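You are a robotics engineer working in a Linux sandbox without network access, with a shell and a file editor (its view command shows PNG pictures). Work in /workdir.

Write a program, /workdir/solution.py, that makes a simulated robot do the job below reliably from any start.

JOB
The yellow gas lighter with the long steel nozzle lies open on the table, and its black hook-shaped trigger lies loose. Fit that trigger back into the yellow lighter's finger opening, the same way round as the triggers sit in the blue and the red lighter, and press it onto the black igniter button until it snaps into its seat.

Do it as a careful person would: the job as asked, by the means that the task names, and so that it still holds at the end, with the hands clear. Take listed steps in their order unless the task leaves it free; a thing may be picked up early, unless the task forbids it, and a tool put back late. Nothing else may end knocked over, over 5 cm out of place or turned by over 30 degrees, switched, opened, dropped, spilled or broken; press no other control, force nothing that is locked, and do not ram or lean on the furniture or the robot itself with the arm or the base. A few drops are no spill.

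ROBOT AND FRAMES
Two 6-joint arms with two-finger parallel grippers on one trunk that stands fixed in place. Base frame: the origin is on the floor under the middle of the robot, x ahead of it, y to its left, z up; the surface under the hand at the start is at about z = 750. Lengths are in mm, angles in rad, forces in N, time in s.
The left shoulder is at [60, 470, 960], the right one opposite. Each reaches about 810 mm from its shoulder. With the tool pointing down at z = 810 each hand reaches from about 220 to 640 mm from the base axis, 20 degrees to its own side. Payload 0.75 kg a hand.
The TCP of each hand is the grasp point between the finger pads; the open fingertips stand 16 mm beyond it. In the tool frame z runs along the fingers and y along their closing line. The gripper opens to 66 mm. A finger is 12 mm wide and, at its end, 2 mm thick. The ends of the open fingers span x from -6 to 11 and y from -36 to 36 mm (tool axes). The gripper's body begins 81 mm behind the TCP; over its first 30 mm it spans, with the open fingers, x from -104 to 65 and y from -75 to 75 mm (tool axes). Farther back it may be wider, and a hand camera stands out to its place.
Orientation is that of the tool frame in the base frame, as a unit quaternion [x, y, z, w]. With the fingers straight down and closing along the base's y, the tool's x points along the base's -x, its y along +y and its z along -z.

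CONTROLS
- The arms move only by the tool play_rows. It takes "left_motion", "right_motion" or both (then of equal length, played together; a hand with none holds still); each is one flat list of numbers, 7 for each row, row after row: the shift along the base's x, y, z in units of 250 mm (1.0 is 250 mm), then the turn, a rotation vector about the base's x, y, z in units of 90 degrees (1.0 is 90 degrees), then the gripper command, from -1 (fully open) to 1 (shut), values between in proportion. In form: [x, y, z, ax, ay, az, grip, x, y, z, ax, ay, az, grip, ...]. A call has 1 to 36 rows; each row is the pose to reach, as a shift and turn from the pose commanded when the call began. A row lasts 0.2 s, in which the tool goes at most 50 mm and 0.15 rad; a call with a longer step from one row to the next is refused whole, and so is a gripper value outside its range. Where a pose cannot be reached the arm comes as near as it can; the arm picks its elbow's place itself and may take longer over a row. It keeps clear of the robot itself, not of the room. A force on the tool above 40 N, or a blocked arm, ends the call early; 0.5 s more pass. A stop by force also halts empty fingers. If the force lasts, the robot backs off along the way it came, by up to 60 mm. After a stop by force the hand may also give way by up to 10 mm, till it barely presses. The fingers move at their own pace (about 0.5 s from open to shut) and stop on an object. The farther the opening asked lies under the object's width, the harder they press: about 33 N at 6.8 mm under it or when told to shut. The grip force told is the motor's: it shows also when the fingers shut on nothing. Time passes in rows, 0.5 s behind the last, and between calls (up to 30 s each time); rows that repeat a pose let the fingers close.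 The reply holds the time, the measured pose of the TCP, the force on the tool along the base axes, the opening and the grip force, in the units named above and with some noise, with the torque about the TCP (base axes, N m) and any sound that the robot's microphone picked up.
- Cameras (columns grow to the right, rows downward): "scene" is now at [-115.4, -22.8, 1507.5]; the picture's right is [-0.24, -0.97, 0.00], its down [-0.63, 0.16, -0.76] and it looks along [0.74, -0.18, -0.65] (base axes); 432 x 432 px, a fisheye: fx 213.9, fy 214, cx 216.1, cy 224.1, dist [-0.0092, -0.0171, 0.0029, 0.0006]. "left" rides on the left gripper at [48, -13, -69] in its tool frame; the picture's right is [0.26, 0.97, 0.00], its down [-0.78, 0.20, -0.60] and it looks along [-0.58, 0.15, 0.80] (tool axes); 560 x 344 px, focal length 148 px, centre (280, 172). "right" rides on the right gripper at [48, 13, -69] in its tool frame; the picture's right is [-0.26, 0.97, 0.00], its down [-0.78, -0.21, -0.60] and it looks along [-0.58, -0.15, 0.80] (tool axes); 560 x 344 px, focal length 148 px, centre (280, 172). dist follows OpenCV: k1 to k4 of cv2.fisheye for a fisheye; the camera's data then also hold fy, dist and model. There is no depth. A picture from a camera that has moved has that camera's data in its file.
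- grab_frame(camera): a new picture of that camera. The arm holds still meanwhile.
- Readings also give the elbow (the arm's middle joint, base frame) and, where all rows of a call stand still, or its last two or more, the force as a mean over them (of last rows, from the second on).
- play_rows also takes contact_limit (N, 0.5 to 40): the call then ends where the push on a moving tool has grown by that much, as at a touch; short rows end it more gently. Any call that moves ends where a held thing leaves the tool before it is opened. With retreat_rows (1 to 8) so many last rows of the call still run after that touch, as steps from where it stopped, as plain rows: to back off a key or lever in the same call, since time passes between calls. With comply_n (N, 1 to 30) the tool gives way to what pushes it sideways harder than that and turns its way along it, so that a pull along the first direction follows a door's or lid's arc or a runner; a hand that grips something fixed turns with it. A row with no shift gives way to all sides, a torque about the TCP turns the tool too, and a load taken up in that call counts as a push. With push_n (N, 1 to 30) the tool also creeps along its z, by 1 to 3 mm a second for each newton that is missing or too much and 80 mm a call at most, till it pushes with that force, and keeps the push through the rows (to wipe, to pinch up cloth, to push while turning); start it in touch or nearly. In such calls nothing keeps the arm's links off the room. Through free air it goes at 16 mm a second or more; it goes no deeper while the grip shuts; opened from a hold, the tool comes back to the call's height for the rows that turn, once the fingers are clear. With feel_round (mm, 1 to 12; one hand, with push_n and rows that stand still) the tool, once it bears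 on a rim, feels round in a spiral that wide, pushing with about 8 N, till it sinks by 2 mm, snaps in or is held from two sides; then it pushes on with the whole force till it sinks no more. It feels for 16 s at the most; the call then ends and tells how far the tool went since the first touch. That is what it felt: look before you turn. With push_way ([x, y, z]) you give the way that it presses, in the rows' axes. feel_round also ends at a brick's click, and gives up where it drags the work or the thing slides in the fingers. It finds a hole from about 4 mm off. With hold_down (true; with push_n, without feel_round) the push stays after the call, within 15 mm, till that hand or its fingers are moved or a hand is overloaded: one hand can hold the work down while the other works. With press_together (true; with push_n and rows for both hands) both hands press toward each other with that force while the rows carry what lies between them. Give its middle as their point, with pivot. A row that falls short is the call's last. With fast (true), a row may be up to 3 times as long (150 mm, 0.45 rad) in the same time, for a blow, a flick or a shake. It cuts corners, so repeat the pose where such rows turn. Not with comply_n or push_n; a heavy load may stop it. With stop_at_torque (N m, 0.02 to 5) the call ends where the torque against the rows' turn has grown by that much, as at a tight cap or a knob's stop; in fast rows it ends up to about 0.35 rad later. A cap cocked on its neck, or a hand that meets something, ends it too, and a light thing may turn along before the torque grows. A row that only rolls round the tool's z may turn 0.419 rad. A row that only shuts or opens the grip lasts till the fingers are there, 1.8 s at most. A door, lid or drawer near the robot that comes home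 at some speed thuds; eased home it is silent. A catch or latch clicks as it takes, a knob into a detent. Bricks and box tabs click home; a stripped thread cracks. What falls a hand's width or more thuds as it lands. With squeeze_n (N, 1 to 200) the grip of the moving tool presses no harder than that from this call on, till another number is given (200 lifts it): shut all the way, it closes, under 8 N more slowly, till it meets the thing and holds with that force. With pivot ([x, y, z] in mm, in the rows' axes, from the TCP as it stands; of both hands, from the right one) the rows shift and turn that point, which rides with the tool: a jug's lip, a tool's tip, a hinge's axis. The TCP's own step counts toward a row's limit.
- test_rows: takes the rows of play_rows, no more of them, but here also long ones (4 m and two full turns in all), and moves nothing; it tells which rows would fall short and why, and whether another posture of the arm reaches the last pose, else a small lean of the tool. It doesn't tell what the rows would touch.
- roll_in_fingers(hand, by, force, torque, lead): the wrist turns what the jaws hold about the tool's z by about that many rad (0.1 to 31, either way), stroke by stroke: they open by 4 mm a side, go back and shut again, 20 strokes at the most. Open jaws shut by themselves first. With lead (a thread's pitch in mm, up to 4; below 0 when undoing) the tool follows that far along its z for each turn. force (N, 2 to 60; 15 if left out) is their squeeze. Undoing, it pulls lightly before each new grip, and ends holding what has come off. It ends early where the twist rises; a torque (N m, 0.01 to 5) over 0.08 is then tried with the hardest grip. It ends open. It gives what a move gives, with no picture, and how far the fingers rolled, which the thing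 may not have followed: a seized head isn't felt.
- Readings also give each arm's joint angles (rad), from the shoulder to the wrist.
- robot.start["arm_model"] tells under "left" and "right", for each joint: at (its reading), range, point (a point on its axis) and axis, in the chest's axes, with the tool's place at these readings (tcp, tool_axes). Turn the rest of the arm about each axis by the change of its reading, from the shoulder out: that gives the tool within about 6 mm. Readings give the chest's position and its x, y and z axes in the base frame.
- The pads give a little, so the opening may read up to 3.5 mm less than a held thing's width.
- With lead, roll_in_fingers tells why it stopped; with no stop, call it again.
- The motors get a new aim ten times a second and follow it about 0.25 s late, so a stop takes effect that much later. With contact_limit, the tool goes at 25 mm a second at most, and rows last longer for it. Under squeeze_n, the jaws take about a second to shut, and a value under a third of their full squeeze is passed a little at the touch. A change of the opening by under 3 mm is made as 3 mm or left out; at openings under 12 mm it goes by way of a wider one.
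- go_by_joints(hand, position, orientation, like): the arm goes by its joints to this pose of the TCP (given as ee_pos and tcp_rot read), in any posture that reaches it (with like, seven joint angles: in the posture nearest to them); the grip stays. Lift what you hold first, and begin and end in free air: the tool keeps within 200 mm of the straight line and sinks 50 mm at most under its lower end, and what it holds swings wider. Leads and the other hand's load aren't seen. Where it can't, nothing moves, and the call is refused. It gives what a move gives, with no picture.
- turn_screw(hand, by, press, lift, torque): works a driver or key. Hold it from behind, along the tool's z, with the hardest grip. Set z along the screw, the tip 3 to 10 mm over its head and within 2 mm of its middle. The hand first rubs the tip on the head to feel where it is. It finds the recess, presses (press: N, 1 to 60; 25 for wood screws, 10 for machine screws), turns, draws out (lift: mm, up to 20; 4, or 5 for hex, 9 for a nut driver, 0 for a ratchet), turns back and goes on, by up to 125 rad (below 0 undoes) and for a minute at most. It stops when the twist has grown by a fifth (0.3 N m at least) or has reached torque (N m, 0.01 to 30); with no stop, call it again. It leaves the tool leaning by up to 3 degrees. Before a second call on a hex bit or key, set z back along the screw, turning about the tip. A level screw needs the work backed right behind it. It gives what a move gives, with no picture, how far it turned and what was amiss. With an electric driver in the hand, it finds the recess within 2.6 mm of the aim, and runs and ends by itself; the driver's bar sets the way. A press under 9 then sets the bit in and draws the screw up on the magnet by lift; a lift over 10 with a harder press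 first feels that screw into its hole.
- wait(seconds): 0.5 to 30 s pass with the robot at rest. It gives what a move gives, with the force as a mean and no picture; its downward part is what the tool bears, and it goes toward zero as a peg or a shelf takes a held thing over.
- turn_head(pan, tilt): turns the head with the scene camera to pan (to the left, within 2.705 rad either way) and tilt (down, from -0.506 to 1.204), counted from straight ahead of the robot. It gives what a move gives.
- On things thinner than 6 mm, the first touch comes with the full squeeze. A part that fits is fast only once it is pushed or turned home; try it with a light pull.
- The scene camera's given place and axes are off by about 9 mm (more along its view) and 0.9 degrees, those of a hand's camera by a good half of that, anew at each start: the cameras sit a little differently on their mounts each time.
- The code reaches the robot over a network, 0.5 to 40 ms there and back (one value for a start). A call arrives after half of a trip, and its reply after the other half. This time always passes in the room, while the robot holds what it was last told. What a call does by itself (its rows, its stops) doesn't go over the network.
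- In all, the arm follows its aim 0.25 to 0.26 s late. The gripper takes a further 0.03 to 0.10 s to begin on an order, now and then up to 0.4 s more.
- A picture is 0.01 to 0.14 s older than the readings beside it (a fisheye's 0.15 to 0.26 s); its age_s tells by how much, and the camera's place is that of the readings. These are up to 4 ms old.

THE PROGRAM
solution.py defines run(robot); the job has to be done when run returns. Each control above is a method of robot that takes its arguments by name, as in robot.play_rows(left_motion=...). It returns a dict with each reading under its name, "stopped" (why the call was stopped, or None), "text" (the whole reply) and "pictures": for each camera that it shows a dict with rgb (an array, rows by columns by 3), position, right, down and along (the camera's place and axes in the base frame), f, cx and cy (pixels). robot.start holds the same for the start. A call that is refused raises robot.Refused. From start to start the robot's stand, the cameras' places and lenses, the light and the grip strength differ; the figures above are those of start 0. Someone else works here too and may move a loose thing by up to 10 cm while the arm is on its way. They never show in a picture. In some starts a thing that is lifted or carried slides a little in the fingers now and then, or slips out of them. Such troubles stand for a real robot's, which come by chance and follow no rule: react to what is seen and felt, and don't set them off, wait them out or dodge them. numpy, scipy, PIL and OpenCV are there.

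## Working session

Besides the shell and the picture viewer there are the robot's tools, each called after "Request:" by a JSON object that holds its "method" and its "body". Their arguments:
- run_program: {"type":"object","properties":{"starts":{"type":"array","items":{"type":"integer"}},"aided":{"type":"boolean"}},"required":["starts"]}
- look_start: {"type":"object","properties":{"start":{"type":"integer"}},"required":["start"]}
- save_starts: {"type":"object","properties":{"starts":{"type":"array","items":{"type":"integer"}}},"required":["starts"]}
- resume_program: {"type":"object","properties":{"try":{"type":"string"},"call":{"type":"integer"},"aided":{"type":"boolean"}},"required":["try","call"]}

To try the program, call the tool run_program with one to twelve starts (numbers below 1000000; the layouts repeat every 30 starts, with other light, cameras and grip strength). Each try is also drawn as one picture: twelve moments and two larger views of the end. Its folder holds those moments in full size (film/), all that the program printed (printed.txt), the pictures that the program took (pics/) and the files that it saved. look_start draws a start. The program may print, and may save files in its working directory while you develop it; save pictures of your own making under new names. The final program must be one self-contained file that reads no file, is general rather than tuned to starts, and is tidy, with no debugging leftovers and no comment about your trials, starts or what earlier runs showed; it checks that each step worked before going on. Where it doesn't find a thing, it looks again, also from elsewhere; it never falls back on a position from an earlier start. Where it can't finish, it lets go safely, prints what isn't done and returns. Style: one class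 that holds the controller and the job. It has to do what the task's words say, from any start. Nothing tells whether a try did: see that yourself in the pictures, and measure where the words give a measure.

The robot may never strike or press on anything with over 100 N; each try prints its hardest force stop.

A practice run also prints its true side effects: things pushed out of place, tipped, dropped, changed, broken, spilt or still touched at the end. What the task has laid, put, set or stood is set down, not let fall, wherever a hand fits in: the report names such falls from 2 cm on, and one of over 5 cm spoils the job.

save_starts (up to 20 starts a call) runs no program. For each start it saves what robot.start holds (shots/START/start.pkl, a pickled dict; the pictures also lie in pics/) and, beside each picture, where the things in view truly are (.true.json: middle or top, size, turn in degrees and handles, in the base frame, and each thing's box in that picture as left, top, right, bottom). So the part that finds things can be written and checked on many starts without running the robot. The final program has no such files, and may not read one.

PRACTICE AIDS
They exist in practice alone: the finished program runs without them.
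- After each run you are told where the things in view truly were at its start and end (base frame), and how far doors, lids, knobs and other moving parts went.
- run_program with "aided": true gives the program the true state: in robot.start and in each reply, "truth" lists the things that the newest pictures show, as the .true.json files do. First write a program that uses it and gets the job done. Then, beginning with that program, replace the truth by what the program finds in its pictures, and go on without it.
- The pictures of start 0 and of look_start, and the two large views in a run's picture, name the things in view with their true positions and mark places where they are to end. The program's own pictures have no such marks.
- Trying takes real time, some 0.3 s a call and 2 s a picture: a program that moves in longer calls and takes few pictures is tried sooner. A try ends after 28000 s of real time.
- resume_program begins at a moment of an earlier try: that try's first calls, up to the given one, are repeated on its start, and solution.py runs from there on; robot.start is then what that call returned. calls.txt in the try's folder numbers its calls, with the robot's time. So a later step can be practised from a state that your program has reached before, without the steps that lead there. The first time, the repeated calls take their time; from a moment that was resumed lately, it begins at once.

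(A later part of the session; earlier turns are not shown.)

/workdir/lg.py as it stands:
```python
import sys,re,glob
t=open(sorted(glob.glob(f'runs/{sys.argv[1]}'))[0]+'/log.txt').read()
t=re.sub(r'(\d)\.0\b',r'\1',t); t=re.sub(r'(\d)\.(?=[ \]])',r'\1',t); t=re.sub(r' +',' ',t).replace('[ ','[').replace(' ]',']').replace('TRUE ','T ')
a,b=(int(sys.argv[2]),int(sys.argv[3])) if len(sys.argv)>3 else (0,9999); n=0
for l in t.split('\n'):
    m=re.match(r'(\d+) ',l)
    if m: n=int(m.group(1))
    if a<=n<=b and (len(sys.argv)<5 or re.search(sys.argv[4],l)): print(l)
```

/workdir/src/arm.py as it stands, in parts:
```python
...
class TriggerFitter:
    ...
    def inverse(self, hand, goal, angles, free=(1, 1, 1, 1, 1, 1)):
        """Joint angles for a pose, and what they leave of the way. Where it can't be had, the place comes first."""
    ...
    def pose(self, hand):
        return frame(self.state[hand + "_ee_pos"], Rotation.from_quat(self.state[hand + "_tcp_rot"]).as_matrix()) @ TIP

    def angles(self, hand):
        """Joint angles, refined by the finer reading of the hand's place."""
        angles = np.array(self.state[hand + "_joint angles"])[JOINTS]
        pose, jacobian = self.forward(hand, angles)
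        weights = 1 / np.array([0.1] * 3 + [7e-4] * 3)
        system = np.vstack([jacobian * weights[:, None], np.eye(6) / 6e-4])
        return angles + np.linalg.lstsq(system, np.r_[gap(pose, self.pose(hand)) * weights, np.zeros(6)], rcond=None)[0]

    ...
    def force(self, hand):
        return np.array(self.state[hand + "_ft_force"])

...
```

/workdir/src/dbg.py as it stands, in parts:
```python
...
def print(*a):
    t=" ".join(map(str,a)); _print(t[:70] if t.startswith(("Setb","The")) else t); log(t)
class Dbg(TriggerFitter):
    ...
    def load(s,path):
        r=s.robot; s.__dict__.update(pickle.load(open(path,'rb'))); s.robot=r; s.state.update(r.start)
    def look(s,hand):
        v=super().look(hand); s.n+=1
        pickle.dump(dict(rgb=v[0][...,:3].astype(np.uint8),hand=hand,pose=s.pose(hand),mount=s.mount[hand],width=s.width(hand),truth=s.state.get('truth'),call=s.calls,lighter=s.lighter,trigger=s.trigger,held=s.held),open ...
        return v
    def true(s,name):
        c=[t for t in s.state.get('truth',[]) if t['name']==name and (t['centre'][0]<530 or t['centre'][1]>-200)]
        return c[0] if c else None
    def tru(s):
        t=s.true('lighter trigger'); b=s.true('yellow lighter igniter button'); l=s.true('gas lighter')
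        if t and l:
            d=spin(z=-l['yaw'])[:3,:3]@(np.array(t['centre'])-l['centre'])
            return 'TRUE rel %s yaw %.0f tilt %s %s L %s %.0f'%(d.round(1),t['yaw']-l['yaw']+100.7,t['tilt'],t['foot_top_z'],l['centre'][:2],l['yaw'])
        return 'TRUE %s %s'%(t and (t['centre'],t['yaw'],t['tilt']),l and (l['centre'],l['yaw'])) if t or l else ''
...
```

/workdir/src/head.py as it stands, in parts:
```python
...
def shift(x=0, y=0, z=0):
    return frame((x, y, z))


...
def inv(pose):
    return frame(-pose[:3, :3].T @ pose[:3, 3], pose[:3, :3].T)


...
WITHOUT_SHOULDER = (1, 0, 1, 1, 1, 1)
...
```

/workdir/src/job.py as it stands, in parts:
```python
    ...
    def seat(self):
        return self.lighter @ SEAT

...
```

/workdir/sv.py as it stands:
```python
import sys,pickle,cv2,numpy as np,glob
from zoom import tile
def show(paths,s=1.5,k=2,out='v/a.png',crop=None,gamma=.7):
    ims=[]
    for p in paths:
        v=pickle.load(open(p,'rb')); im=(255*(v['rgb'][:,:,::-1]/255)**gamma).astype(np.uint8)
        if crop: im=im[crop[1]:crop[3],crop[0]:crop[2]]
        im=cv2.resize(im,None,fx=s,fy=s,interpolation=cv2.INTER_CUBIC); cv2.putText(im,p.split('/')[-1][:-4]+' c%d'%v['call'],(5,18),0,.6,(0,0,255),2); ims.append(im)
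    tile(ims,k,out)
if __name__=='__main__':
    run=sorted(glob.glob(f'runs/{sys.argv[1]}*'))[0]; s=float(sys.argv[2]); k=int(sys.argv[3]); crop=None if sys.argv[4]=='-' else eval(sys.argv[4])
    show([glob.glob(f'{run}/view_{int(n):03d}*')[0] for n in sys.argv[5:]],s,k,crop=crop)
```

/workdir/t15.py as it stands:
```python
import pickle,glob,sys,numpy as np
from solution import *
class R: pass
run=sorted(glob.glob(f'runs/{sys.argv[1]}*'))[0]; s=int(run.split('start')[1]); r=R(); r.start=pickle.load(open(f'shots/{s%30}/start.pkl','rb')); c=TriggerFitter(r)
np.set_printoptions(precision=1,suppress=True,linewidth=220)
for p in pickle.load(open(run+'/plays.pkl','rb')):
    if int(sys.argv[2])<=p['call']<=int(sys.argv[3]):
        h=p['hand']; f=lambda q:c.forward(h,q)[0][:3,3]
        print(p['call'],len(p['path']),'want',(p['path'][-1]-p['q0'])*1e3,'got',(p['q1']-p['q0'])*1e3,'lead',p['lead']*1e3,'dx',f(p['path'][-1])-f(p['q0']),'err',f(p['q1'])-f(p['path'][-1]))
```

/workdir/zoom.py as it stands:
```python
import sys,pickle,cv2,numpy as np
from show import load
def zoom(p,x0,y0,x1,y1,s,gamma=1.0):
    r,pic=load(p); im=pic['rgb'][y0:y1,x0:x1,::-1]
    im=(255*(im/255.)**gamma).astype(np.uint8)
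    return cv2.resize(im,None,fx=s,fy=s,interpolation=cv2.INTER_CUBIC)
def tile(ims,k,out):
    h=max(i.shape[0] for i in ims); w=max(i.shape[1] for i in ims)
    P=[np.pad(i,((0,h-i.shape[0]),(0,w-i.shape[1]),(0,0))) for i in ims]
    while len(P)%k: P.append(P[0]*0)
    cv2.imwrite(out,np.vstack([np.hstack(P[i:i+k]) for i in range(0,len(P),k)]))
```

Request:
{"method": "run_program", "body": {"starts": [7,10,11,13,14,15,16,17], "aided": true}}

```text
start 7: the program ran to its end; ended at 130 s after 91 calls; force stops 0; side effects: none; picture: runs/047_start7/film.png
truly, at the start (base frame, mm): lighter trigger middle [435.0, -37.0, 754.0], turned -90.0 degrees; ignition wire middle [355.0, 58.0, 761.0]; gas hose middle [348.0, 55.0, 756.0]; gas lighter middle [381.0, 55.0, 757.0], turned 0.0 degrees; yellow lighter gas lever middle [316.0, 51.0, 761.0], slid to -0.0 (shut 0.0, open 4.0); yellow lighter flame lever middle [307.0, 38.0, 759.0], turned to 0.0 degrees (shut -14.0, open 14.0); lighter cover middle [575.0, -293.0, 764.0], turned 3.0 degrees; small screwdriver middle [625.0, -57.0, 758.0], turned 51.0 degrees; gas lighter middle [631.0, -290.0, 757.0], turned 3.0 degrees; lighter trigger middle [598.0, -289.0, 759.0], turned -90.0 degrees; lighter cover middle [598.0, 134.0, 755.0], turned 58.0 degrees; lighter cover middle [585.0, -367.0, 764.0], turned -4.0 degrees; lighter collar middle [647.0, -296.0, 759.0], turned 5.0 degrees; tape roll middle [622.0, 295.0, 763.0], turned -70.0 degrees; lighter trigger middle [608.0, -365.0, 759.0], turned -90.0 degrees; gas lighter middle [641.0, -370.0, 757.0], turned -4.0 degrees
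truly, at the end (base frame, mm): yellow lighter igniter button middle [326.0, 62.0, 759.0], slid to -0.0 (shut 0.0, open 4.0); lighter cover middle [575.0, -293.0, 764.0], turned 3.0 degrees; yellow lighter gas lever middle [315.0, 52.0, 761.0], slid to -0.0 (shut 0.0, open 4.0); lighter trigger middle [349.0, 57.0, 759.0], turned -107.0 degrees; ignition wire middle [353.0, 58.0, 757.0]; gas hose middle [346.0, 55.0, 756.0]; gas lighter middle [380.0, 55.0, 757.0], turned 0.0 degrees; lighter cover middle [585.0, -367.0, 764.0], turned -4.0 degrees; yellow lighter flame lever middle [306.0, 39.0, 759.0], turned to 0.0 degrees (shut -14.0, open 14.0); gas lighter middle [631.0, -290.0, 757.0], turned 3.0 degrees; pliers middle [548.0, 512.0, 758.0], turned -22.0 degrees; gas lighter middle [641.0, -370.0, 757.0], turned -4.0 degrees; tape roll middle [622.0, 295.0, 763.0], turned -70.0 degrees; candle snuffer middle [536.0, -567.0, 766.0], turned -78.0 degrees; lighter cover middle [598.0, 134.0, 755.0], turned 58.0 degrees; small screwdriver middle [625.0, -57.0, 758.0], turned 51.0 degrees
truly, parts that move: yellow lighter gas lever slides from 0 (shut) to 4 (open) mm: -0 at the start, -0 to -0 on the way, -0 at the end; yellow lighter flame lever turns from -14 (shut) to 14 (open) degrees: 0 at the start, 0 to 0 on the way, 0 at the end; yellow lighter igniter button slides from 0 (shut) to 4 (open) mm: -0 at the start, -0 to 0.1 on the way, -0 at the end
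The trigger has snapped into its seat.
r-1/15 L1 L4 L2 rel[-0.8  0.6  5.8] l+1/0 seat[-0.2 -0.5 12.7  1.4] L2 snap@80 press36/23N seat[ 0.1 -0.2  2.4  2.1]

start 10: the program ran to its end; ended at 312 s after 160 calls; force stops 1, the hardest at 136 N; side effects: lighter trigger tipped; picture: runs/047_start10/film.png
truly, at the start (base frame, mm): yellow lighter igniter button middle [327.0, 111.0, 759.0], slid to -0.0 (shut 0.0, open 4.0); lighter trigger middle [435.0, 13.0, 754.0], turned -90.0 degrees; small screwdriver middle [625.0, -7.0, 758.0], turned 51.0 degrees; lighter cover middle [575.0, -243.0, 764.0], turned 3.0 degrees; gas lighter middle [381.0, 105.0, 757.0], turned 0.0 degrees; ignition wire middle [355.0, 108.0, 761.0]; lighter trigger middle [598.0, -239.0, 759.0], turned -90.0 degrees; gas lighter middle [631.0, -240.0, 757.0], turned 3.0 degrees; lighter cover middle [585.0, -317.0, 764.0], turned -4.0 degrees; tape roll middle [622.0, 345.0, 763.0], turned -70.0 degrees; tweezers middle [555.0, 476.0, 754.0], turned -8.0 degrees; lighter collar middle [647.0, -246.0, 759.0], turned 5.0 degrees; tweezer arm middle [550.0, 481.0, 754.0], turned to -0.0 degrees (shut 0.0, open 4.0); lighter collar middle [690.0, -16.0, 759.0], turned -174.0 degrees; gas lighter middle [642.0, -320.0, 757.0], turned -4.0 degrees; lighter cover middle [598.0, 184.0, 755.0], turned 58.0 degrees
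truly, at the end (base frame, mm): yellow lighter gas lever middle [325.0, 92.0, 761.0], slid to -0.0 (shut 0.0, open 4.0); lighter trigger middle [368.0, 94.0, 761.0], turned 30.0 degrees; gas lighter middle [390.0, 87.0, 757.0], turned -7.0 degrees; yellow lighter flame lever middle [314.0, 80.0, 759.0], turned to -0.0 degrees (shut -14.0, open 14.0); lighter cover middle [585.0, -317.0, 764.0], turned -4.0 degrees; lighter cover middle [575.0, -243.0, 764.0], turned 3.0 degrees; tweezers middle [555.0, 476.0, 754.0], turned -8.0 degrees; gas lighter middle [642.0, -320.0, 757.0], turned -4.0 degrees; gas lighter middle [631.0, -240.0, 757.0], turned 3.0 degrees; lighter trigger middle [608.0, -315.0, 759.0], turned -90.0 degrees; lighter trigger middle [598.0, -239.0, 759.0], turned -90.0 degrees; candle snuffer middle [536.0, -517.0, 766.0], turned -78.0 degrees; tape roll middle [622.0, 345.0, 763.0], turned -70.0 degrees; pliers middle [548.0, 562.0, 758.0], turned -22.0 degrees; lighter cover middle [598.0, 184.0, 755.0], turned 58.0 degrees; lighter collar middle [656.0, -328.0, 759.0], turned -2.0 degrees
truly, parts that move: yellow lighter igniter button slides from 0 (shut) to 4 (open) mm: -0 at the start, -0 to -0 on the way, -0 at the end; tweezer arm turns from 0 (shut) to 4 (open) degrees: -0 at the start, -0 to -0 on the way, -0 at the end; yellow lighter gas lever slides from 0 (shut) to 4 (open) mm: -0 at the start, -0 to -0 on the way, -0 at the end; yellow lighter flame lever turns from -14 (shut) to 14 (open) degrees: 0 at the start, 0 to 0 on the way, -0 at the end
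Setback: the left arm was stopped in row 3 (left hand): the force on t
Setback: the trigger doesn't lie on its seat
Setback: the trigger is nowhere to be seen
Setback: the trigger is nowhere to be seen
The trigger isn't fitted: the trigger is nowhere to be seen
l-1/0 L1 L2 L5 rel[-0.2  0.7  4.7] l+1/0 seat[1.2 0.3 9.6 0.5] L2 STOP@80 l+1/0 seatNone

start 11: the program ran to its end; ended at 167 s after 132 calls; force stops 2, the hardest at 40 N; side effects: none; picture: runs/047_start11/film.png
truly, at the start (base frame, mm): ignition wire middle [355.0, 58.0, 761.0]; gas lighter middle [381.0, 55.0, 757.0], turned 0.0 degrees; lighter trigger middle [435.0, -37.0, 754.0], turned -90.0 degrees; lighter cover middle [598.0, 135.0, 755.0], turned 58.0 degrees; lighter cover middle [575.0, -293.0, 764.0], turned 3.0 degrees; small screwdriver middle [625.0, -57.0, 758.0], turned 51.0 degrees; gas lighter middle [631.0, -290.0, 757.0], turned 3.0 degrees; lighter trigger middle [598.0, -289.0, 759.0], turned -90.0 degrees; tape roll middle [622.0, 295.0, 763.0], turned -70.0 degrees; lace mat middle [650.0, 50.0, 750.0], its own corners [[526.0, 223.0, 750.0], [526.0, -123.0, 750.0], [774.0, -123.0, 750.0], [774.0, 223.0, 750.0]], 100% lying open; lighter cover middle [585.0, -366.0, 764.0], turned -4.0 degrees; tweezers middle [555.0, 426.0, 754.0], turned -8.0 degrees; gas lighter middle [642.0, -370.0, 757.0], turned -4.0 degrees
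truly, at the end (base frame, mm): yellow lighter igniter button middle [321.0, 67.0, 759.0], slid to -0.0 (shut 0.0, open 4.0); yellow lighter gas lever middle [309.0, 57.0, 761.0], slid to -0.0 (shut 0.0, open 4.0); lighter trigger middle [343.0, 62.0, 759.0], turned -107.0 degrees; ignition wire middle [348.0, 62.0, 757.0]; gas hose middle [341.0, 59.0, 756.0]; lighter cover middle [575.0, -293.0, 764.0], turned 3.0 degrees; gas lighter middle [375.0, 60.0, 757.0], turned 0.0 degrees; yellow lighter flame lever middle [300.0, 43.0, 759.0], turned to 0.0 degrees (shut -14.0, open 14.0); lighter cover middle [585.0, -366.0, 764.0], turned -4.0 degrees; gas lighter middle [631.0, -290.0, 757.0], turned 3.0 degrees; gas lighter middle [642.0, -370.0, 757.0], turned -4.0 degrees; tape roll middle [622.0, 295.0, 763.0], turned -70.0 degrees; candle snuffer middle [536.0, -566.0, 766.0], turned -78.0 degrees; lighter cover middle [598.0, 135.0, 755.0], turned 58.0 degrees; small screwdriver middle [625.0, -57.0, 758.0], turned 51.0 degrees
truly, parts that move: yellow lighter igniter button slides from 0 (shut) to 4 (open) mm: -0 at the start, -0 to 0.1 on the way, -0 at the end; yellow lighter gas lever slides from 0 (shut) to 4 (open) mm: -0 at the start, -0 to -0 on the way, -0 at the end; yellow lighter flame lever turns from -14 (shut) to 14 (open) degrees: 0 at the start, 0 to 0 on the way, 0 at the end
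Setback: the left arm was stopped in row 3 (left hand): the force on t
Setback: the trigger didn't snap in
Setback: the left arm was stopped in row 3 (left hand): the force on t
Setback: the trigger didn't snap in
The trigger has snapped into its seat.
l-1/-20 L1 L1 L2 rel[-0.4  0.7  5.3] l+1/0 seat[1.3 1.5 9.3 1.9] L1 STOP@66 l+1/0 seat[1.4 1.5 4.  3.4] L2 STOP@97 l+1/0 seat[ 0.  -1.2  0.1  1.4] L1 snap@122 press28/20N seat[ 0.2 -0.7 -2.8  2. ]

start 13: the program ran to its end; ended at 250 s after 130 calls; force stops 0; side effects: none; picture: runs/047_start13/film.png
truly, at the start (base frame, mm): yellow lighter igniter button middle [327.0, 11.0, 759.0], slid to -0.0 (shut 0.0, open 4.0); ignition wire middle [355.0, 8.0, 761.0]; gas hose middle [348.0, 5.0, 756.0]; lighter trigger middle [435.0, -87.0, 754.0], turned -90.0 degrees; gas lighter middle [381.0, 5.0, 757.0], turned 0.0 degrees; yellow lighter gas lever middle [316.0, 1.0, 761.0], slid to -0.0 (shut 0.0, open 4.0); lighter cover middle [575.0, -343.0, 764.0], turned 3.0 degrees; lighter trigger middle [598.0, -339.0, 759.0], turned -90.0 degrees; gas lighter middle [631.0, -340.0, 757.0], turned 3.0 degrees; small screwdriver middle [625.0, -107.0, 758.0], turned 51.0 degrees; lighter cover middle [598.0, 84.0, 755.0], turned 58.0 degrees; lighter cover middle [585.0, -417.0, 764.0], turned -4.0 degrees; lighter collar middle [646.0, -346.0, 759.0], turned 5.0 degrees; gas lighter middle [641.0, -420.0, 757.0], turned -4.0 degrees; tape roll middle [622.0, 245.0, 763.0], turned -70.0 degrees; lighter collar middle [690.0, -116.0, 759.0], turned -174.0 degrees
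truly, at the end (base frame, mm): yellow lighter igniter button middle [327.0, 11.0, 759.0], slid to -0.0 (shut 0.0, open 4.0); lighter cover middle [575.0, -343.0, 764.0], turned 3.0 degrees; pliers middle [548.0, 462.0, 758.0], turned -22.0 degrees; lighter cover middle [585.0, -417.0, 764.0], turned -4.0 degrees; gas lighter middle [631.0, -340.0, 757.0], turned 3.0 degrees; lighter trigger middle [350.0, 7.0, 760.0], turned -101.0 degrees; yellow lighter gas lever middle [316.0, 1.0, 761.0], slid to -0.0 (shut 0.0, open 4.0); ignition wire middle [355.0, 7.0, 758.0]; yellow lighter flame lever middle [307.0, -12.0, 759.0], turned to 0.0 degrees (shut -14.0, open 14.0); gas lighter middle [641.0, -420.0, 757.0], turned -4.0 degrees; gas hose middle [348.0, 5.0, 756.0]; gas lighter middle [381.0, 5.0, 757.0], turned 0.0 degrees; tape roll middle [622.0, 245.0, 763.0], turned -70.0 degrees; small screwdriver middle [625.0, -107.0, 758.0], turned 51.0 degrees; lighter cover middle [598.0, 84.0, 755.0], turned 58.0 degrees; tape tile middle [685.0, 325.0, 751.0], turned -82.0 degrees
truly, parts that move: yellow lighter igniter button slides from 0 (shut) to 4 (open) mm: -0 at the start, -0 to -0 on the way, -0 at the end; yellow lighter gas lever slides from 0 (shut) to 4 (open) mm: -0 at the start, -0 to -0 on the way, -0 at the end; yellow lighter flame lever turns from -14 (shut) to 14 (open) degrees: 0 at the start, 0 to 0 on the way, 0 at the end; tweezer arm turns from 0 (shut) to 4 (open) degrees: -0 at the start, -0 to -0 on the way, -0 at the end
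Setback: the trigger isn't held as it should be
Setback: the trigger is no longer where it was
Setback: the trigger is no longer where it was
Setback: the trigger is no longer where it was
The trigger isn't fitted: the trigger is no longer where it was
r-1/5 L2 L2 L1 rel[ 1.   0.4 10.5] l-1/0 l-1/0 l-1/0

start 14: the program ran to its end; ended at 102 s after 79 calls; force stops 0; side effects: none; picture: runs/047_start14/film.png
truly, at the start (base frame, mm): yellow lighter igniter button middle [327.0, 111.0, 759.0], slid to -0.0 (shut 0.0, open 4.0); yellow lighter flame lever middle [307.0, 88.0, 759.0], turned to 0.0 degrees (shut -14.0, open 14.0); yellow lighter gas lever middle [316.0, 101.0, 761.0], slid to -0.0 (shut 0.0, open 4.0); gas lighter middle [381.0, 105.0, 757.0], turned 0.0 degrees; gas hose middle [348.0, 105.0, 756.0]; ignition wire middle [355.0, 108.0, 761.0]; lighter trigger middle [435.0, 13.0, 754.0], turned -90.0 degrees; lighter cover middle [598.0, 184.0, 755.0], turned 58.0 degrees; tape roll middle [622.0, 345.0, 763.0], turned -70.0 degrees; small screwdriver middle [625.0, -7.0, 758.0], turned 51.0 degrees; lace mat middle [650.0, 100.0, 750.0], its own corners [[526.0, 273.0, 750.0], [526.0, -73.0, 750.0], [774.0, -74.0, 750.0], [774.0, 273.0, 750.0]], 100% lying open; lighter cover middle [575.0, -243.0, 764.0], turned 3.0 degrees; pliers middle [548.0, 562.0, 758.0], turned -22.0 degrees; gas lighter middle [631.0, -240.0, 757.0], turned 3.0 degrees; tape tile middle [685.0, 425.0, 751.0], turned -82.0 degrees; lighter cover middle [585.0, -317.0, 764.0], turned -4.0 degrees
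truly, at the end (base frame, mm): yellow lighter igniter button middle [324.0, 115.0, 759.0], slid to -0.0 (shut 0.0, open 4.0); yellow lighter gas lever middle [313.0, 105.0, 761.0], slid to -0.0 (shut 0.0, open 4.0); lighter trigger middle [347.0, 110.0, 759.0], turned -108.0 degrees; ignition wire middle [352.0, 111.0, 757.0]; gas hose middle [345.0, 108.0, 755.0]; gas lighter middle [378.0, 109.0, 757.0], turned 0.0 degrees; yellow lighter flame lever middle [304.0, 92.0, 759.0], turned to 0.0 degrees (shut -14.0, open 14.0); lighter cover middle [585.0, -317.0, 764.0], turned -4.0 degrees; lighter cover middle [575.0, -243.0, 764.0], turned 3.0 degrees; gas lighter middle [642.0, -320.0, 757.0], turned -4.0 degrees; gas lighter middle [631.0, -240.0, 757.0], turned 3.0 degrees; candle snuffer middle [536.0, -517.0, 766.0], turned -78.0 degrees; tape roll middle [622.0, 345.0, 763.0], turned -70.0 degrees; lighter cover middle [598.0, 184.0, 755.0], turned 58.0 degrees; tape tile middle [685.0, 425.0, 751.0], turned -82.0 degrees
truly, parts that move: yellow lighter igniter button slides from 0 (shut) to 4 (open) mm: -0 at the start, -0 to 0.3 on the way, -0 at the end; yellow lighter flame lever turns from -14 (shut) to 14 (open) degrees: 0 at the start, 0 to 0 on the way, 0 at the end; yellow lighter gas lever slides from 0 (shut) to 4 (open) mm: -0 at the start, -0 to -0 on the way, -0 at the end
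The trigger has snapped into its seat.
l-1/-10 L2 L3 L2 rel[ 0.6 -0.1  5.5] l+1/0 seat[ 0.3 -0.3 10.6  1. ] L2 snap@69 press20/14N seat[ 0.5 -0.2  0.5  0.8]

start 15: the program ran to its end; ended at 115 s after 83 calls; force stops 0; side effects: none; picture: runs/047_start15/film.png
truly, at the start (base frame, mm): yellow lighter igniter button middle [327.0, 61.0, 759.0], slid to -0.0 (shut 0.0, open 4.0); lighter trigger middle [435.0, -37.0, 754.0], turned -90.0 degrees; gas lighter middle [381.0, 55.0, 757.0], turned 0.0 degrees; ignition wire middle [355.0, 58.0, 761.0]; gas hose middle [348.0, 55.0, 756.0]; small screwdriver middle [625.0, -57.0, 758.0], turned 51.0 degrees; lighter cover middle [575.0, -293.0, 764.0], turned 3.0 degrees; lighter trigger middle [598.0, -289.0, 759.0], turned -90.0 degrees; gas lighter middle [631.0, -290.0, 757.0], turned 3.0 degrees; lighter cover middle [585.0, -366.0, 764.0], turned -4.0 degrees; lighter collar middle [690.0, -66.0, 759.0], turned -174.0 degrees; lighter collar middle [647.0, -296.0, 759.0], turned 6.0 degrees; lighter cover middle [598.0, 135.0, 755.0], turned 58.0 degrees; lace mat middle [650.0, 50.0, 750.0], its own corners [[526.0, 223.0, 750.0], [526.0, -123.0, 750.0], [774.0, -123.0, 750.0], [774.0, 223.0, 750.0]], 100% lying open; gas lighter middle [642.0, -370.0, 757.0], turned -4.0 degrees; tape roll middle [622.0, 295.0, 763.0], turned -70.0 degrees
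truly, at the end (base frame, mm): yellow lighter igniter button middle [325.0, 62.0, 759.0], slid to -0.0 (shut 0.0, open 4.0); lighter cover middle [575.0, -293.0, 764.0], turned 3.0 degrees; yellow lighter gas lever middle [314.0, 52.0, 761.0], slid to -0.0 (shut 0.0, open 4.0); lighter cover middle [585.0, -366.0, 764.0], turned -4.0 degrees; lighter trigger middle [348.0, 57.0, 759.0], turned -108.0 degrees; ignition wire middle [353.0, 58.0, 757.0]; gas hose middle [346.0, 55.0, 756.0]; gas lighter middle [379.0, 55.0, 757.0], turned 0.0 degrees; yellow lighter flame lever middle [305.0, 39.0, 759.0], turned to 0.0 degrees (shut -14.0, open 14.0); gas lighter middle [631.0, -290.0, 757.0], turned 3.0 degrees; pliers middle [548.0, 513.0, 758.0], turned -22.0 degrees; gas lighter middle [642.0, -370.0, 757.0], turned -4.0 degrees; tape roll middle [622.0, 295.0, 763.0], turned -70.0 degrees; candle snuffer middle [536.0, -566.0, 766.0], turned -78.0 degrees; lighter cover middle [598.0, 135.0, 755.0], turned 58.0 degrees; small screwdriver middle [625.0, -57.0, 758.0], turned 51.0 degrees
truly, parts that move: yellow lighter igniter button slides from 0 (shut) to 4 (open) mm: -0 at the start, -0 to 0.2 on the way, -0 at the end; yellow lighter gas lever slides from 0 (shut) to 4 (open) mm: -0 at the start, -0 to -0 on the way, -0 at the end; yellow lighter flame lever turns from -14 (shut) to 14 (open) degrees: 0 at the start, 0 to 0 on the way, 0 at the end
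The trigger has snapped into its seat.
r-1/15 L1 L1 L4 rel[-0.2 -1.1  2.9] l+1/0 seat[ 0.7 -1.7 -0.8 -1.4] L2 snap@72 press40/28N seat[ 0.2 -0.5 -0.9  1.6]

start 16: the program ran to its end; ended at 149 s after 101 calls; force stops 0; side effects: none; picture: runs/047_start16/film.png
truly, at the start (base frame, mm): lighter trigger middle [385.0, 13.0, 754.0], turned -90.0 degrees; ignition wire middle [305.0, 108.0, 761.0]; gas lighter middle [331.0, 105.0, 757.0], turned 0.0 degrees; gas hose middle [298.0, 105.0, 756.0]; small screwdriver middle [575.0, -7.0, 758.0], turned 51.0 degrees; lighter cover middle [525.0, -243.0, 764.0], turned 3.0 degrees; lighter trigger middle [548.0, -239.0, 759.0], turned -90.0 degrees; gas lighter middle [581.0, -240.0, 757.0], turned 3.0 degrees; tape roll middle [572.0, 345.0, 763.0], turned -70.0 degrees; lighter cover middle [548.0, 184.0, 755.0], turned 58.0 degrees; lighter collar middle [640.0, -16.0, 759.0], turned -174.0 degrees; tweezers middle [505.0, 476.0, 754.0], turned -8.0 degrees; tweezer arm middle [500.0, 481.0, 754.0], turned to -0.0 degrees (shut 0.0, open 4.0); lighter cover middle [535.0, -317.0, 764.0], turned -4.0 degrees; lighter collar middle [597.0, -246.0, 759.0], turned 5.0 degrees; lace mat middle [600.0, 100.0, 750.0], its own corners [[476.0, 273.0, 750.0], [476.0, -73.0, 750.0], [724.0, -74.0, 750.0], [724.0, 273.0, 750.0]], 100% lying open
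truly, at the end (base frame, mm): yellow lighter igniter button middle [277.0, 112.0, 759.0], slid to -0.0 (shut 0.0, open 4.0); ignition wire middle [304.0, 108.0, 757.0]; lighter trigger middle [300.0, 107.0, 759.0], turned -108.0 degrees; gas hose middle [297.0, 105.0, 756.0]; yellow lighter gas lever middle [265.0, 102.0, 761.0], slid to -0.0 (shut 0.0, open 4.0); gas lighter middle [331.0, 106.0, 757.0], turned 0.0 degrees; lighter cover middle [535.0, -317.0, 764.0], turned -4.0 degrees; lighter cover middle [525.0, -243.0, 764.0], turned 3.0 degrees; yellow lighter flame lever middle [256.0, 89.0, 759.0], turned to 0.0 degrees (shut -14.0, open 14.0); gas lighter middle [592.0, -320.0, 757.0], turned -4.0 degrees; gas lighter middle [581.0, -240.0, 757.0], turned 3.0 degrees; lighter trigger middle [558.0, -315.0, 759.0], turned -90.0 degrees; lighter trigger middle [548.0, -239.0, 759.0], turned -90.0 degrees; tape roll middle [572.0, 345.0, 763.0], turned -70.0 degrees; candle snuffer middle [486.0, -517.0, 766.0], turned -78.0 degrees; lighter cover middle [548.0, 184.0, 755.0], turned 58.0 degrees
truly, parts that move: tweezer arm turns from 0 (shut) to 4 (open) degrees: -0 at the start, -0 to -0 on the way, -0 at the end; yellow lighter igniter button slides from 0 (shut) to 4 (open) mm: -0 at the start, -0 to 0.6 on the way, -0 at the end; yellow lighter gas lever slides from 0 (shut) to 4 (open) mm: -0 at the start, -0 to -0 on the way, -0 at the end; yellow lighter flame lever turns from -14 (shut) to 14 (open) degrees: 0 at the start, 0 to 0 on the way, 0 at the end
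The trigger has snapped into its seat.
l-1/0 L1 L4 L3 rel[-0.7  0.8  4.6] l+1/0 seat[0.9 0.8 7.  2.2] L2 snap@91 press28/22N seat[ 0.3 -0.5  0.6  0.9]

start 17: the program ran to its end; ended at 121 s after 85 calls; force stops 0; side effects: none; picture: runs/047_start17/film.png
truly, at the start (base frame, mm): lighter cover middle [575.0, -343.0, 764.0], turned 3.0 degrees; gas lighter middle [631.0, -340.0, 757.0], turned 3.0 degrees; lighter trigger middle [598.0, -339.0, 759.0], turned -90.0 degrees; ignition wire middle [355.0, 8.0, 761.0]; yellow lighter gas lever middle [316.0, 1.0, 761.0], slid to -0.0 (shut 0.0, open 4.0); lighter cover middle [585.0, -417.0, 764.0], turned -4.0 degrees; gas lighter middle [381.0, 5.0, 757.0], turned 0.0 degrees; yellow lighter flame lever middle [307.0, -12.0, 759.0], turned to 0.0 degrees (shut -14.0, open 14.0); lighter trigger middle [608.0, -415.0, 759.0], turned -90.0 degrees; gas lighter middle [641.0, -420.0, 757.0], turned -4.0 degrees; lighter collar middle [646.0, -346.0, 759.0], turned 5.0 degrees; lighter trigger middle [435.0, -87.0, 754.0], turned -90.0 degrees; lighter collar middle [656.0, -428.0, 759.0], turned -2.0 degrees; lighter cover middle [598.0, 84.0, 755.0], turned 58.0 degrees; can cap middle [750.0, -530.0, 911.0], turned 110.0 degrees; tape roll middle [622.0, 245.0, 763.0], turned -70.0 degrees
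truly, at the end (base frame, mm): yellow lighter igniter button middle [326.0, 12.0, 759.0], slid to -0.0 (shut 0.0, open 4.0); lighter cover middle [575.0, -343.0, 764.0], turned 3.0 degrees; pliers middle [548.0, 462.0, 758.0], turned -22.0 degrees; lighter cover middle [585.0, -417.0, 764.0], turned -4.0 degrees; gas lighter middle [631.0, -340.0, 757.0], turned 3.0 degrees; gas lighter middle [641.0, -420.0, 757.0], turned -4.0 degrees; yellow lighter flame lever middle [306.0, -11.0, 759.0], turned to 0.0 degrees (shut -14.0, open 14.0); yellow lighter gas lever middle [315.0, 2.0, 761.0], slid to -0.0 (shut 0.0, open 4.0); lighter trigger middle [349.0, 7.0, 759.0], turned -108.0 degrees; ignition wire middle [353.0, 8.0, 757.0]; gas hose middle [347.0, 5.0, 756.0]; tape roll middle [622.0, 245.0, 763.0], turned -70.0 degrees; gas lighter middle [380.0, 6.0, 757.0], turned 0.0 degrees; small screwdriver middle [625.0, -107.0, 758.0], turned 51.0 degrees; candle snuffer middle [536.0, -617.0, 766.0], turned -78.0 degrees; lighter cover middle [598.0, 84.0, 755.0], turned 58.0 degrees
truly, parts that move: yellow lighter gas lever slides from 0 (shut) to 4 (open) mm: -0 at the start, -0 to -0 on the way, -0 at the end; yellow lighter flame lever turns from -14 (shut) to 14 (open) degrees: 0 at the start, 0 to 0 on the way, 0 at the end; yellow lighter igniter button slides from 0 (shut) to 4 (open) mm: -0 at the start, -0 to 0.5 on the way, -0 at the end
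The trigger has snapped into its seat.
r-1/5 L1 L2 L3 rel[-0.  -0.   4.9] l+1/0 seat[-0.1  0.1 12.4 -0.3] L3 snap@74 press40/22N seat[ 0.3 -0.4  0.   0.8]
```

```bash
cd /workdir; f(){ python3 lg.py $@ | sed 's/lighter \[[^]]*\]//;s/trigger \[[^]]*\]//;s/ L \[/ [/' | cut -c1-125; }; f 047_start10 48 90 'release|land|creep|bear|HEARD|seat \[[^]]*\]$|v2[0-9]  |v3[0-9] '| grep -v held; echo; f 047_start11 50 125 'land|creep|bear|HEARD|seat|v2[0-9]  '| grep -v held | head -42
```

```text
60 land [0.5 -1.4 1.4] [1 -1.3 1] [0.8 -1.7 1.5] [-0.9 0.8 -2] [-0.8 0.7 -0.1] [1.4 0.8 0]
61 creep [-0 -0 -3.4] got [0.8 -0 -4.1]
KEPT release after call 61
61 release at [-0.2 0.7 4.7 0 1 0.3]
63 creep [0 0 14] got [-0.1 0 14.2]
64 v26 released T rel [-30 2 3] yaw -9 tilt 12 [751, 769] [381, 105] 0
70 v28 seat [1.2 0.3 0.6 2.8 9.6 0.5]
79 land [1.1 -1.8 1.7] [0.3 -0.3 -0.1] [1.4 0.9 -0]
 call 80 HEARD None STOPPED stopped in row 3 (left hand): the force on the tool passed its limit at 136 N (the readings are f
87 v35 seat None
Setback: the trigger doesn't lie on its seat

51 v21  moved 0.8 T rel [-29 3 3] yaw -6 tilt 12 [750, 769] [381, 55] 0
53 v22  moved 0.7 T rel [-29 3 3] yaw -6 tilt 12 [750, 769] [381, 55] 0
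53 land [-0.1 0.9 -0.1] [0.7 0.5 0]
54 creep [-0.1 0 -5] got [-0.1 0.9 -3.9]
55 bear 4 at [-0.2 1.5 1.9] F [-0.5 -0.8 6.5]
56 bear 4 at [-0.2 1.7 2] F [-1.4 2 7]
57 bear 4 at [-0 1.7 1.9] F [4.5 -5.7 10.7]
58 bear 4 at [-0.1 1.7 1.8] F [0.8 -2.9 12.4]
59 bear 4 at [-0.1 1.8 1.8] F [2.7 -5.2 14.8]
60 bear 4 at [-0.1 1.9 1.8] F [9.4 -12.9 18.2]
61 bear 4 at [-0.1 2 1.8] F [10.8 -13.4 21.8]
62 bear 4 at [-0.3 2 1.9] F [3.2 -4.6 22.7]
63 bear 4 at [-0.5 2.3 1.8] F [-0.1 -0.5 23.5]
64 bear 4 at [-0.6 2.5 1.8] F [4.8 -7.9 25.3]
65 bear 4 at [-0.4 2.7 1.8] F [2 -2.9 27.5]
 call 66 HEARD None STOPPED stopped in row 3 (left hand): the force on the tool passed its limit at 40 N (the readings are fr
67 creep [0 0 14] got [-0.1 -0.5 15]
72 v23 found yellow  T rel [-30 5 3] yaw -6 tilt 12 [750, 769] [379, 55] 0
75 v24  moved 0.5 T rel [-30 5 3] yaw -6 tilt 12 [750, 769] [379, 55] 0
76 v25  moved 0.4 T rel [-30 5 3] yaw -6 tilt 12 [750, 769] [379, 55] 0
76 v25 seat [1.4 1.5 -0.9 -0.4 4 3.4]
79 v26  moved 1.4 T rel [-30 5 3] yaw -6 tilt 12 [750, 769] [379, 55] 0
81 v27  moved 0.8 T rel [-30 5 3] yaw -6 tilt 12 [750, 769] [379, 55] 0
83 v28  moved 0.7 T rel [-30 5 3] yaw -6 tilt 12 [750, 769] [379, 55] 0
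85 v29  moved 0.1 T rel [-30 5 3] yaw -6 tilt 12 [750, 769] [379, 55] 0
85 land [0.6 1.5 0.6] [0.6 -0.3 1.4] [0.2 0.4 0.2]
86 creep [-0.1 0 -6.4] got [-1.1 -1.4 -5.6]
87 bear 4 at [-0.2 -1.7 1.7] F [6.4 -9.3 6.6]
88 bear 4 at [-0 -1.7 1.6] F [8.2 -12.3 9.6]
89 bear 4 at [0 -1.7 1.6] F [8.4 -13.3 12.8]
90 bear 4 at [0 -1.6 1.7] F [0.9 -2.8 12.3]
91 bear 4 at [-0.1 -1.4 1.6] F [1.5 -3.7 15.4]
92 bear 4 at [-0.1 -1 1.6] F [7.3 -10.2 19.3]
93 bear 4 at [-0.1 -0.9 1.5] F [7 -11.2 20.6]
94 bear 4 at [-0.1 -0.7 1.4] F [6.4 -10.6 24.6]
95 bear 4 at [-0.1 -0.4 1.6] F [10.7 -15.2 28.3]
96 bear 4 at [-0.2 -0.3 1.5] F [9.2 -13.6 29.3]
 call 97 HEARD None STOPPED stopped in row 3 (left hand): the force on the tool passed its limit at 40 N (the readings are fr
98 creep [0 0 14] got [-1.2 0.8 12.1]
107 v32 seat [0 -1.2 -0 0.3 0.1 1.4]
114 land [0.1 1.1 -0.1] [0.4 -0.3 -0.1]
115 creep [-0.1 0 -5] got [-0.8 -0.2 -5]
```

```bash
cd /workdir; python3 lg.py 047_start10 69 88 | sed 's/lighter \[[^]]*\]//;s/trigger \[[^]]*\]//;s/ L \[/ [/' | cut -c1-260; python3 t15.py 047_start10 76 81; ls runs/047_start10/film; rm -f v/a.png; python3 - <<'E'
import sv,glob
g=lambda r,n:glob.glob(f'runs/{r}/view_{n:03d}*')[0]
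sv.show([g('047_start10',28),g('047_start10',32),g('047_start10',35),g('047_start11',25),g('047_start11',22),g('047_start11',32)],3.0,3,crop=(190,60,360,200),gamma=.55)
E
```

```text
69 v27  moved 2.4 T rel [-30 2 3] yaw -9 tilt 12 [751, 769] [381, 105] 0
KEPT press after call 69
70 v28  moved 0.4 T rel [-30 2 3] yaw -9 tilt 12 [751, 769] [381, 105] 0
70 v28 seat [1.2 0.3 0.6 2.8 9.6 0.5]
73 v29  moved 0.4 T rel [-30 2 3] yaw -9 tilt 12 [751, 769] [381, 105] 0
75 v30  moved 1.3 T rel [-30 2 3] yaw -9 tilt 12 [751, 769] [381, 105] 0
77 v31  moved 0.9 T rel [-30 2 3] yaw -9 tilt 12 [751, 769] [381, 105] 0
79 v32  moved 0.4 T rel [-30 2 3] yaw -9 tilt 12 [751, 769] [381, 105] 0
79 land [1.1 -1.8 1.7] [0.3 -0.3 -0.1] [1.4 0.9 -0]
 call 80 HEARD None STOPPED stopped in row 3 (left hand): the force on the tool passed its limit at 136 N (the readings are from after the stop); the commanded pose is now the measured one
Setback: the left arm was stopped in row 3 (left hand): the force on the tool passed its limit at 136 N (the readings are from after the stop); the commanded pose is now the measured one
KEPT withdraw after call 80
83 v33 found yellow  T rel [-22.7 4.3 4] yaw 138 tilt 164 [752, 771] [390, 87] -7
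83 choose left side 1 lean 0 [0]
86 v34  moved 1.4 T rel [-22.7 4.3 4] yaw 138 tilt 164 [752, 771] [390, 87] -7
KEPT press after call 86
87 v35  moved 0.3 T rel [-22.7 4.3 4] yaw 138 tilt 164 [752, 771] [390, 87] -7
87 v35 seat None
Setback: the trigger doesn't lie on its seat
KEPT withdraw after call 87
88 v36 found yellow  T rel [-22.7 4.3 4] yaw 138 tilt 164 [752, 771] [390, 87] -7
Setback: the trigger is nowhere to be seen
KEPT withdraw after call 122
76 6 want [-12.7   0.   33.3  35.1 -73.2 -26.2] got [-11.6  -0.2  23.9  33.9 -63.6 -23.9] lead [ 2.8 23.  -6.  -2.6  3.2  3.8] dx [ 1.5 -2.3 -8.2] err [ 0.7 -1.5  2.4]
78 6 want [ 2.8  0.   4.3 -8.7 -1.6 10.1] got [ 2.8  1.1  6.2 -7.7 -4.3  7.8] lead [-2.8  9.4  6.   2.6 -3.2 -3.8] dx [-0.7  1.1 -1. ] err [-0.4  0.2 -1. ]
81 5 want [  0.4 -75.6 -26.1  -0.4 101.8   0.6] got [  1.5 -87.8 -50.6   2.1 105.3   4.7] lead [0. 0. 0. 0. 0. 0.] dx [-0.  -0.1 42.2] err [ 4.9 -8.4 13. ]
00_0s.png
01_24s.png
02_48s.png
03_68s.png
04_85s.png
05_103s.png
06_122s.png
07_147s.png
08_186s.png
09_219s.png
10_264s.png
11_312s.png
```

View /workdir/v/a.png

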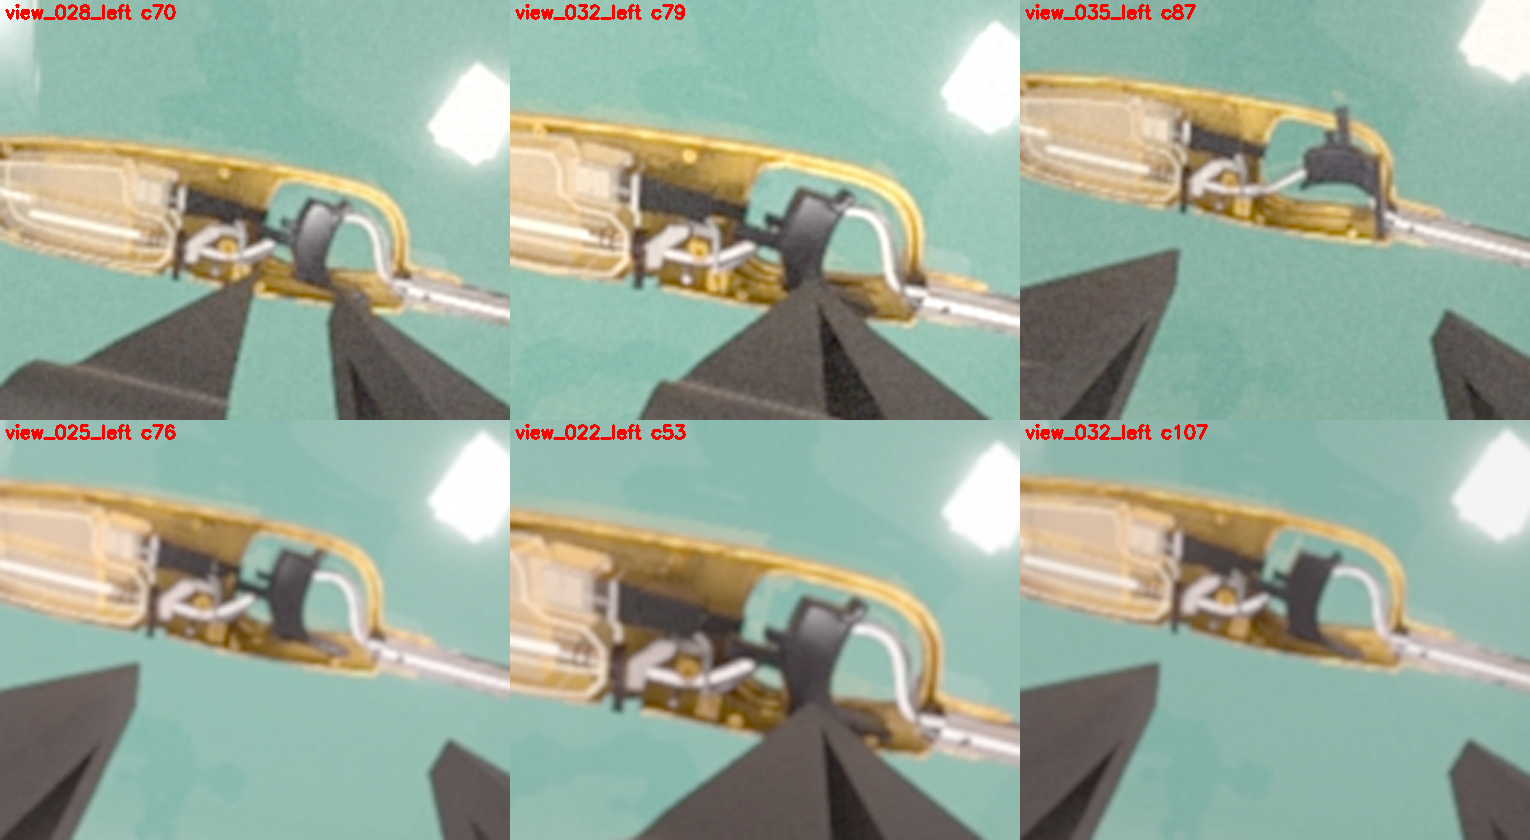

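```bash
cd /workdir; cat > src/x41.py <<'E'
def run(robot):
    c=Dbg(robot); c.load('/workdir/runs/047_start10/state_withdraw_80.pkl'); h='left'; c.calls=0
    c.lead[h]=np.array([-2.8,9.4,6,2.6,-3.2,-3.8])*1e-3
    def st(tag):
        c.look(h); t=c.true('lighter trigger'); w=c.true('ignition wire')
        print(tag,(inv(c.seat())@c.pose(h)@inv(c.stance))[:3,3],'Fz',c.force(h)[2],c.tru()[5:],w and w['foot_top_z'])
    st('start'); start,first,lead=c.pose(h),c.angles(h),c.lead[h]; cmd=first+lead
    try:
        for d in range(1,9):
            aim=c.inverse(h,shift(z=-d)@start,first,WITHOUT_SHOULDER)[0]+lead; c.aim(h,np.linspace(cmd,aim,3)); cmd=aim; st(d)
    except Setback as e: print('Setback',str(e)[70:]); st('x')
    print({k:v for k,v in c.true('lighter trigger').items() if k!='box'})
E
./mk.sh head.py arm.py job.py dbg.py x41.py
```

```text
(no output)
```

Request:
{"method": "resume_program", "body": {"try": "047_start10", "call": 79, "aided": true}}

```text
start 10: the program crashed; ended at 114 s after 1 calls; force stops 0; side effects: none; picture: runs/048_start10/film.png
truly, at the start (base frame, mm): yellow lighter igniter button middle [327.0, 111.0, 759.0], slid to -0.0 (shut 0.0, open 4.0); lighter trigger middle [435.0, 13.0, 754.0], turned -90.0 degrees; small screwdriver middle [625.0, -7.0, 758.0], turned 51.0 degrees; lighter cover middle [575.0, -243.0, 764.0], turned 3.0 degrees; gas lighter middle [381.0, 105.0, 757.0], turned 0.0 degrees; ignition wire middle [355.0, 108.0, 761.0]; lighter trigger middle [598.0, -239.0, 759.0], turned -90.0 degrees; gas lighter middle [631.0, -240.0, 757.0], turned 3.0 degrees; lighter cover middle [585.0, -317.0, 764.0], turned -4.0 degrees; tape roll middle [622.0, 345.0, 763.0], turned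 -70.0 degrees; tweezers middle [555.0, 476.0, 754.0], turned -8.0 degrees; lighter collar middle [647.0, -246.0, 759.0], turned 5.0 degrees; tweezer arm middle [550.0, 481.0, 754.0], turned to -0.0 degrees (shut 0.0, open 4.0); lighter collar middle [690.0, -16.0, 759.0], turned -174.0 degrees; gas lighter middle [642.0, -320.0, 757.0], turned -4.0 degrees; lighter cover middle [598.0, 184.0, 755.0], turned 58.0 degrees
truly, at the end (base frame, mm): yellow lighter igniter button middle [327.0, 111.0, 759.0], slid to -0.0 (shut 0.0, open 4.0); lighter trigger middle [351.0, 107.0, 760.0], turned -110.0 degrees; gas lighter middle [381.0, 105.0, 757.0], turned 0.0 degrees; gas hose middle [348.0, 105.0, 756.0]; ignition wire middle [355.0, 107.0, 758.0]; yellow lighter gas lever middle [316.0, 101.0, 761.0], slid to -0.0 (shut 0.0, open 4.0); yellow lighter flame lever middle [307.0, 88.0, 759.0], turned to 0.0 degrees (shut -14.0, open 14.0); nozzle insulator middle [587.0, 45.0, 754.0], turned -62.0 degrees; lighter cover middle [598.0, 184.0, 755.0], turned 58.0 degrees; small screwdriver middle [625.0, -7.0, 758.0], turned 51.0 degrees; lace mat middle [650.0, 100.0, 750.0], its own corners [[526.0, 273.0, 750.0], [526.0, -73.0, 750.0], [774.0, -74.0, 750.0], [774.0, 273.0, 750.0]], 100% lying open; lighter cover middle [585.0, -317.0, 764.0], turned -4.0 degrees; lighter cover middle [575.0, -243.0, 764.0], turned 3.0 degrees; lighter collar middle [690.0, -16.0, 759.0], turned -174.0 degrees; gas lighter middle [642.0, -320.0, 757.0], turned -4.0 degrees; gas lighter middle [631.0, -240.0, 757.0], turned 3.0 degrees
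truly, parts that move: yellow lighter igniter button slides from 0 (shut) to 4 (open) mm: -0 at the start, -0 to -0 on the way, -0 at the end; tweezer arm turns from 0 (shut) to 4 (open) degrees: -0 at the start, -0 to -0 on the way, -0 at the end; yellow lighter gas lever slides from 0 (shut) to 4 (open) mm: -0 at the start, -0 to -0 on the way, -0 at the end; yellow lighter flame lever turns from -14 (shut) to 14 (open) degrees: 0 at the start, 0 to 0 on the way, 0 at the end
Traceback (most recent call last):
  File "solution.py", line 925, in run
    st('start'); start,first,lead=c.pose(h),c.angles(h),c.lead[h]; cmd=first+lead
    ~~^^^^^^^^^
  File "solution.py", line 924, in st
    print(tag,(inv(c.seat())@c.pose(h)@inv(c.stance))[:3,3],'Fz',c.force(h)[2],c.tru()[5:],w and w['foot_top_z'])
                                                                                                 ~^^^^^^^^^^^^^^
KeyError: 'foot_top_z'
```

```bash
cd /workdir; sed -i "s/w and w\['foot_top_z'\]/w and w['centre']/" src/x41.py; ./mk.sh head.py arm.py job.py dbg.py x41.py
```

```text
(no output)
```

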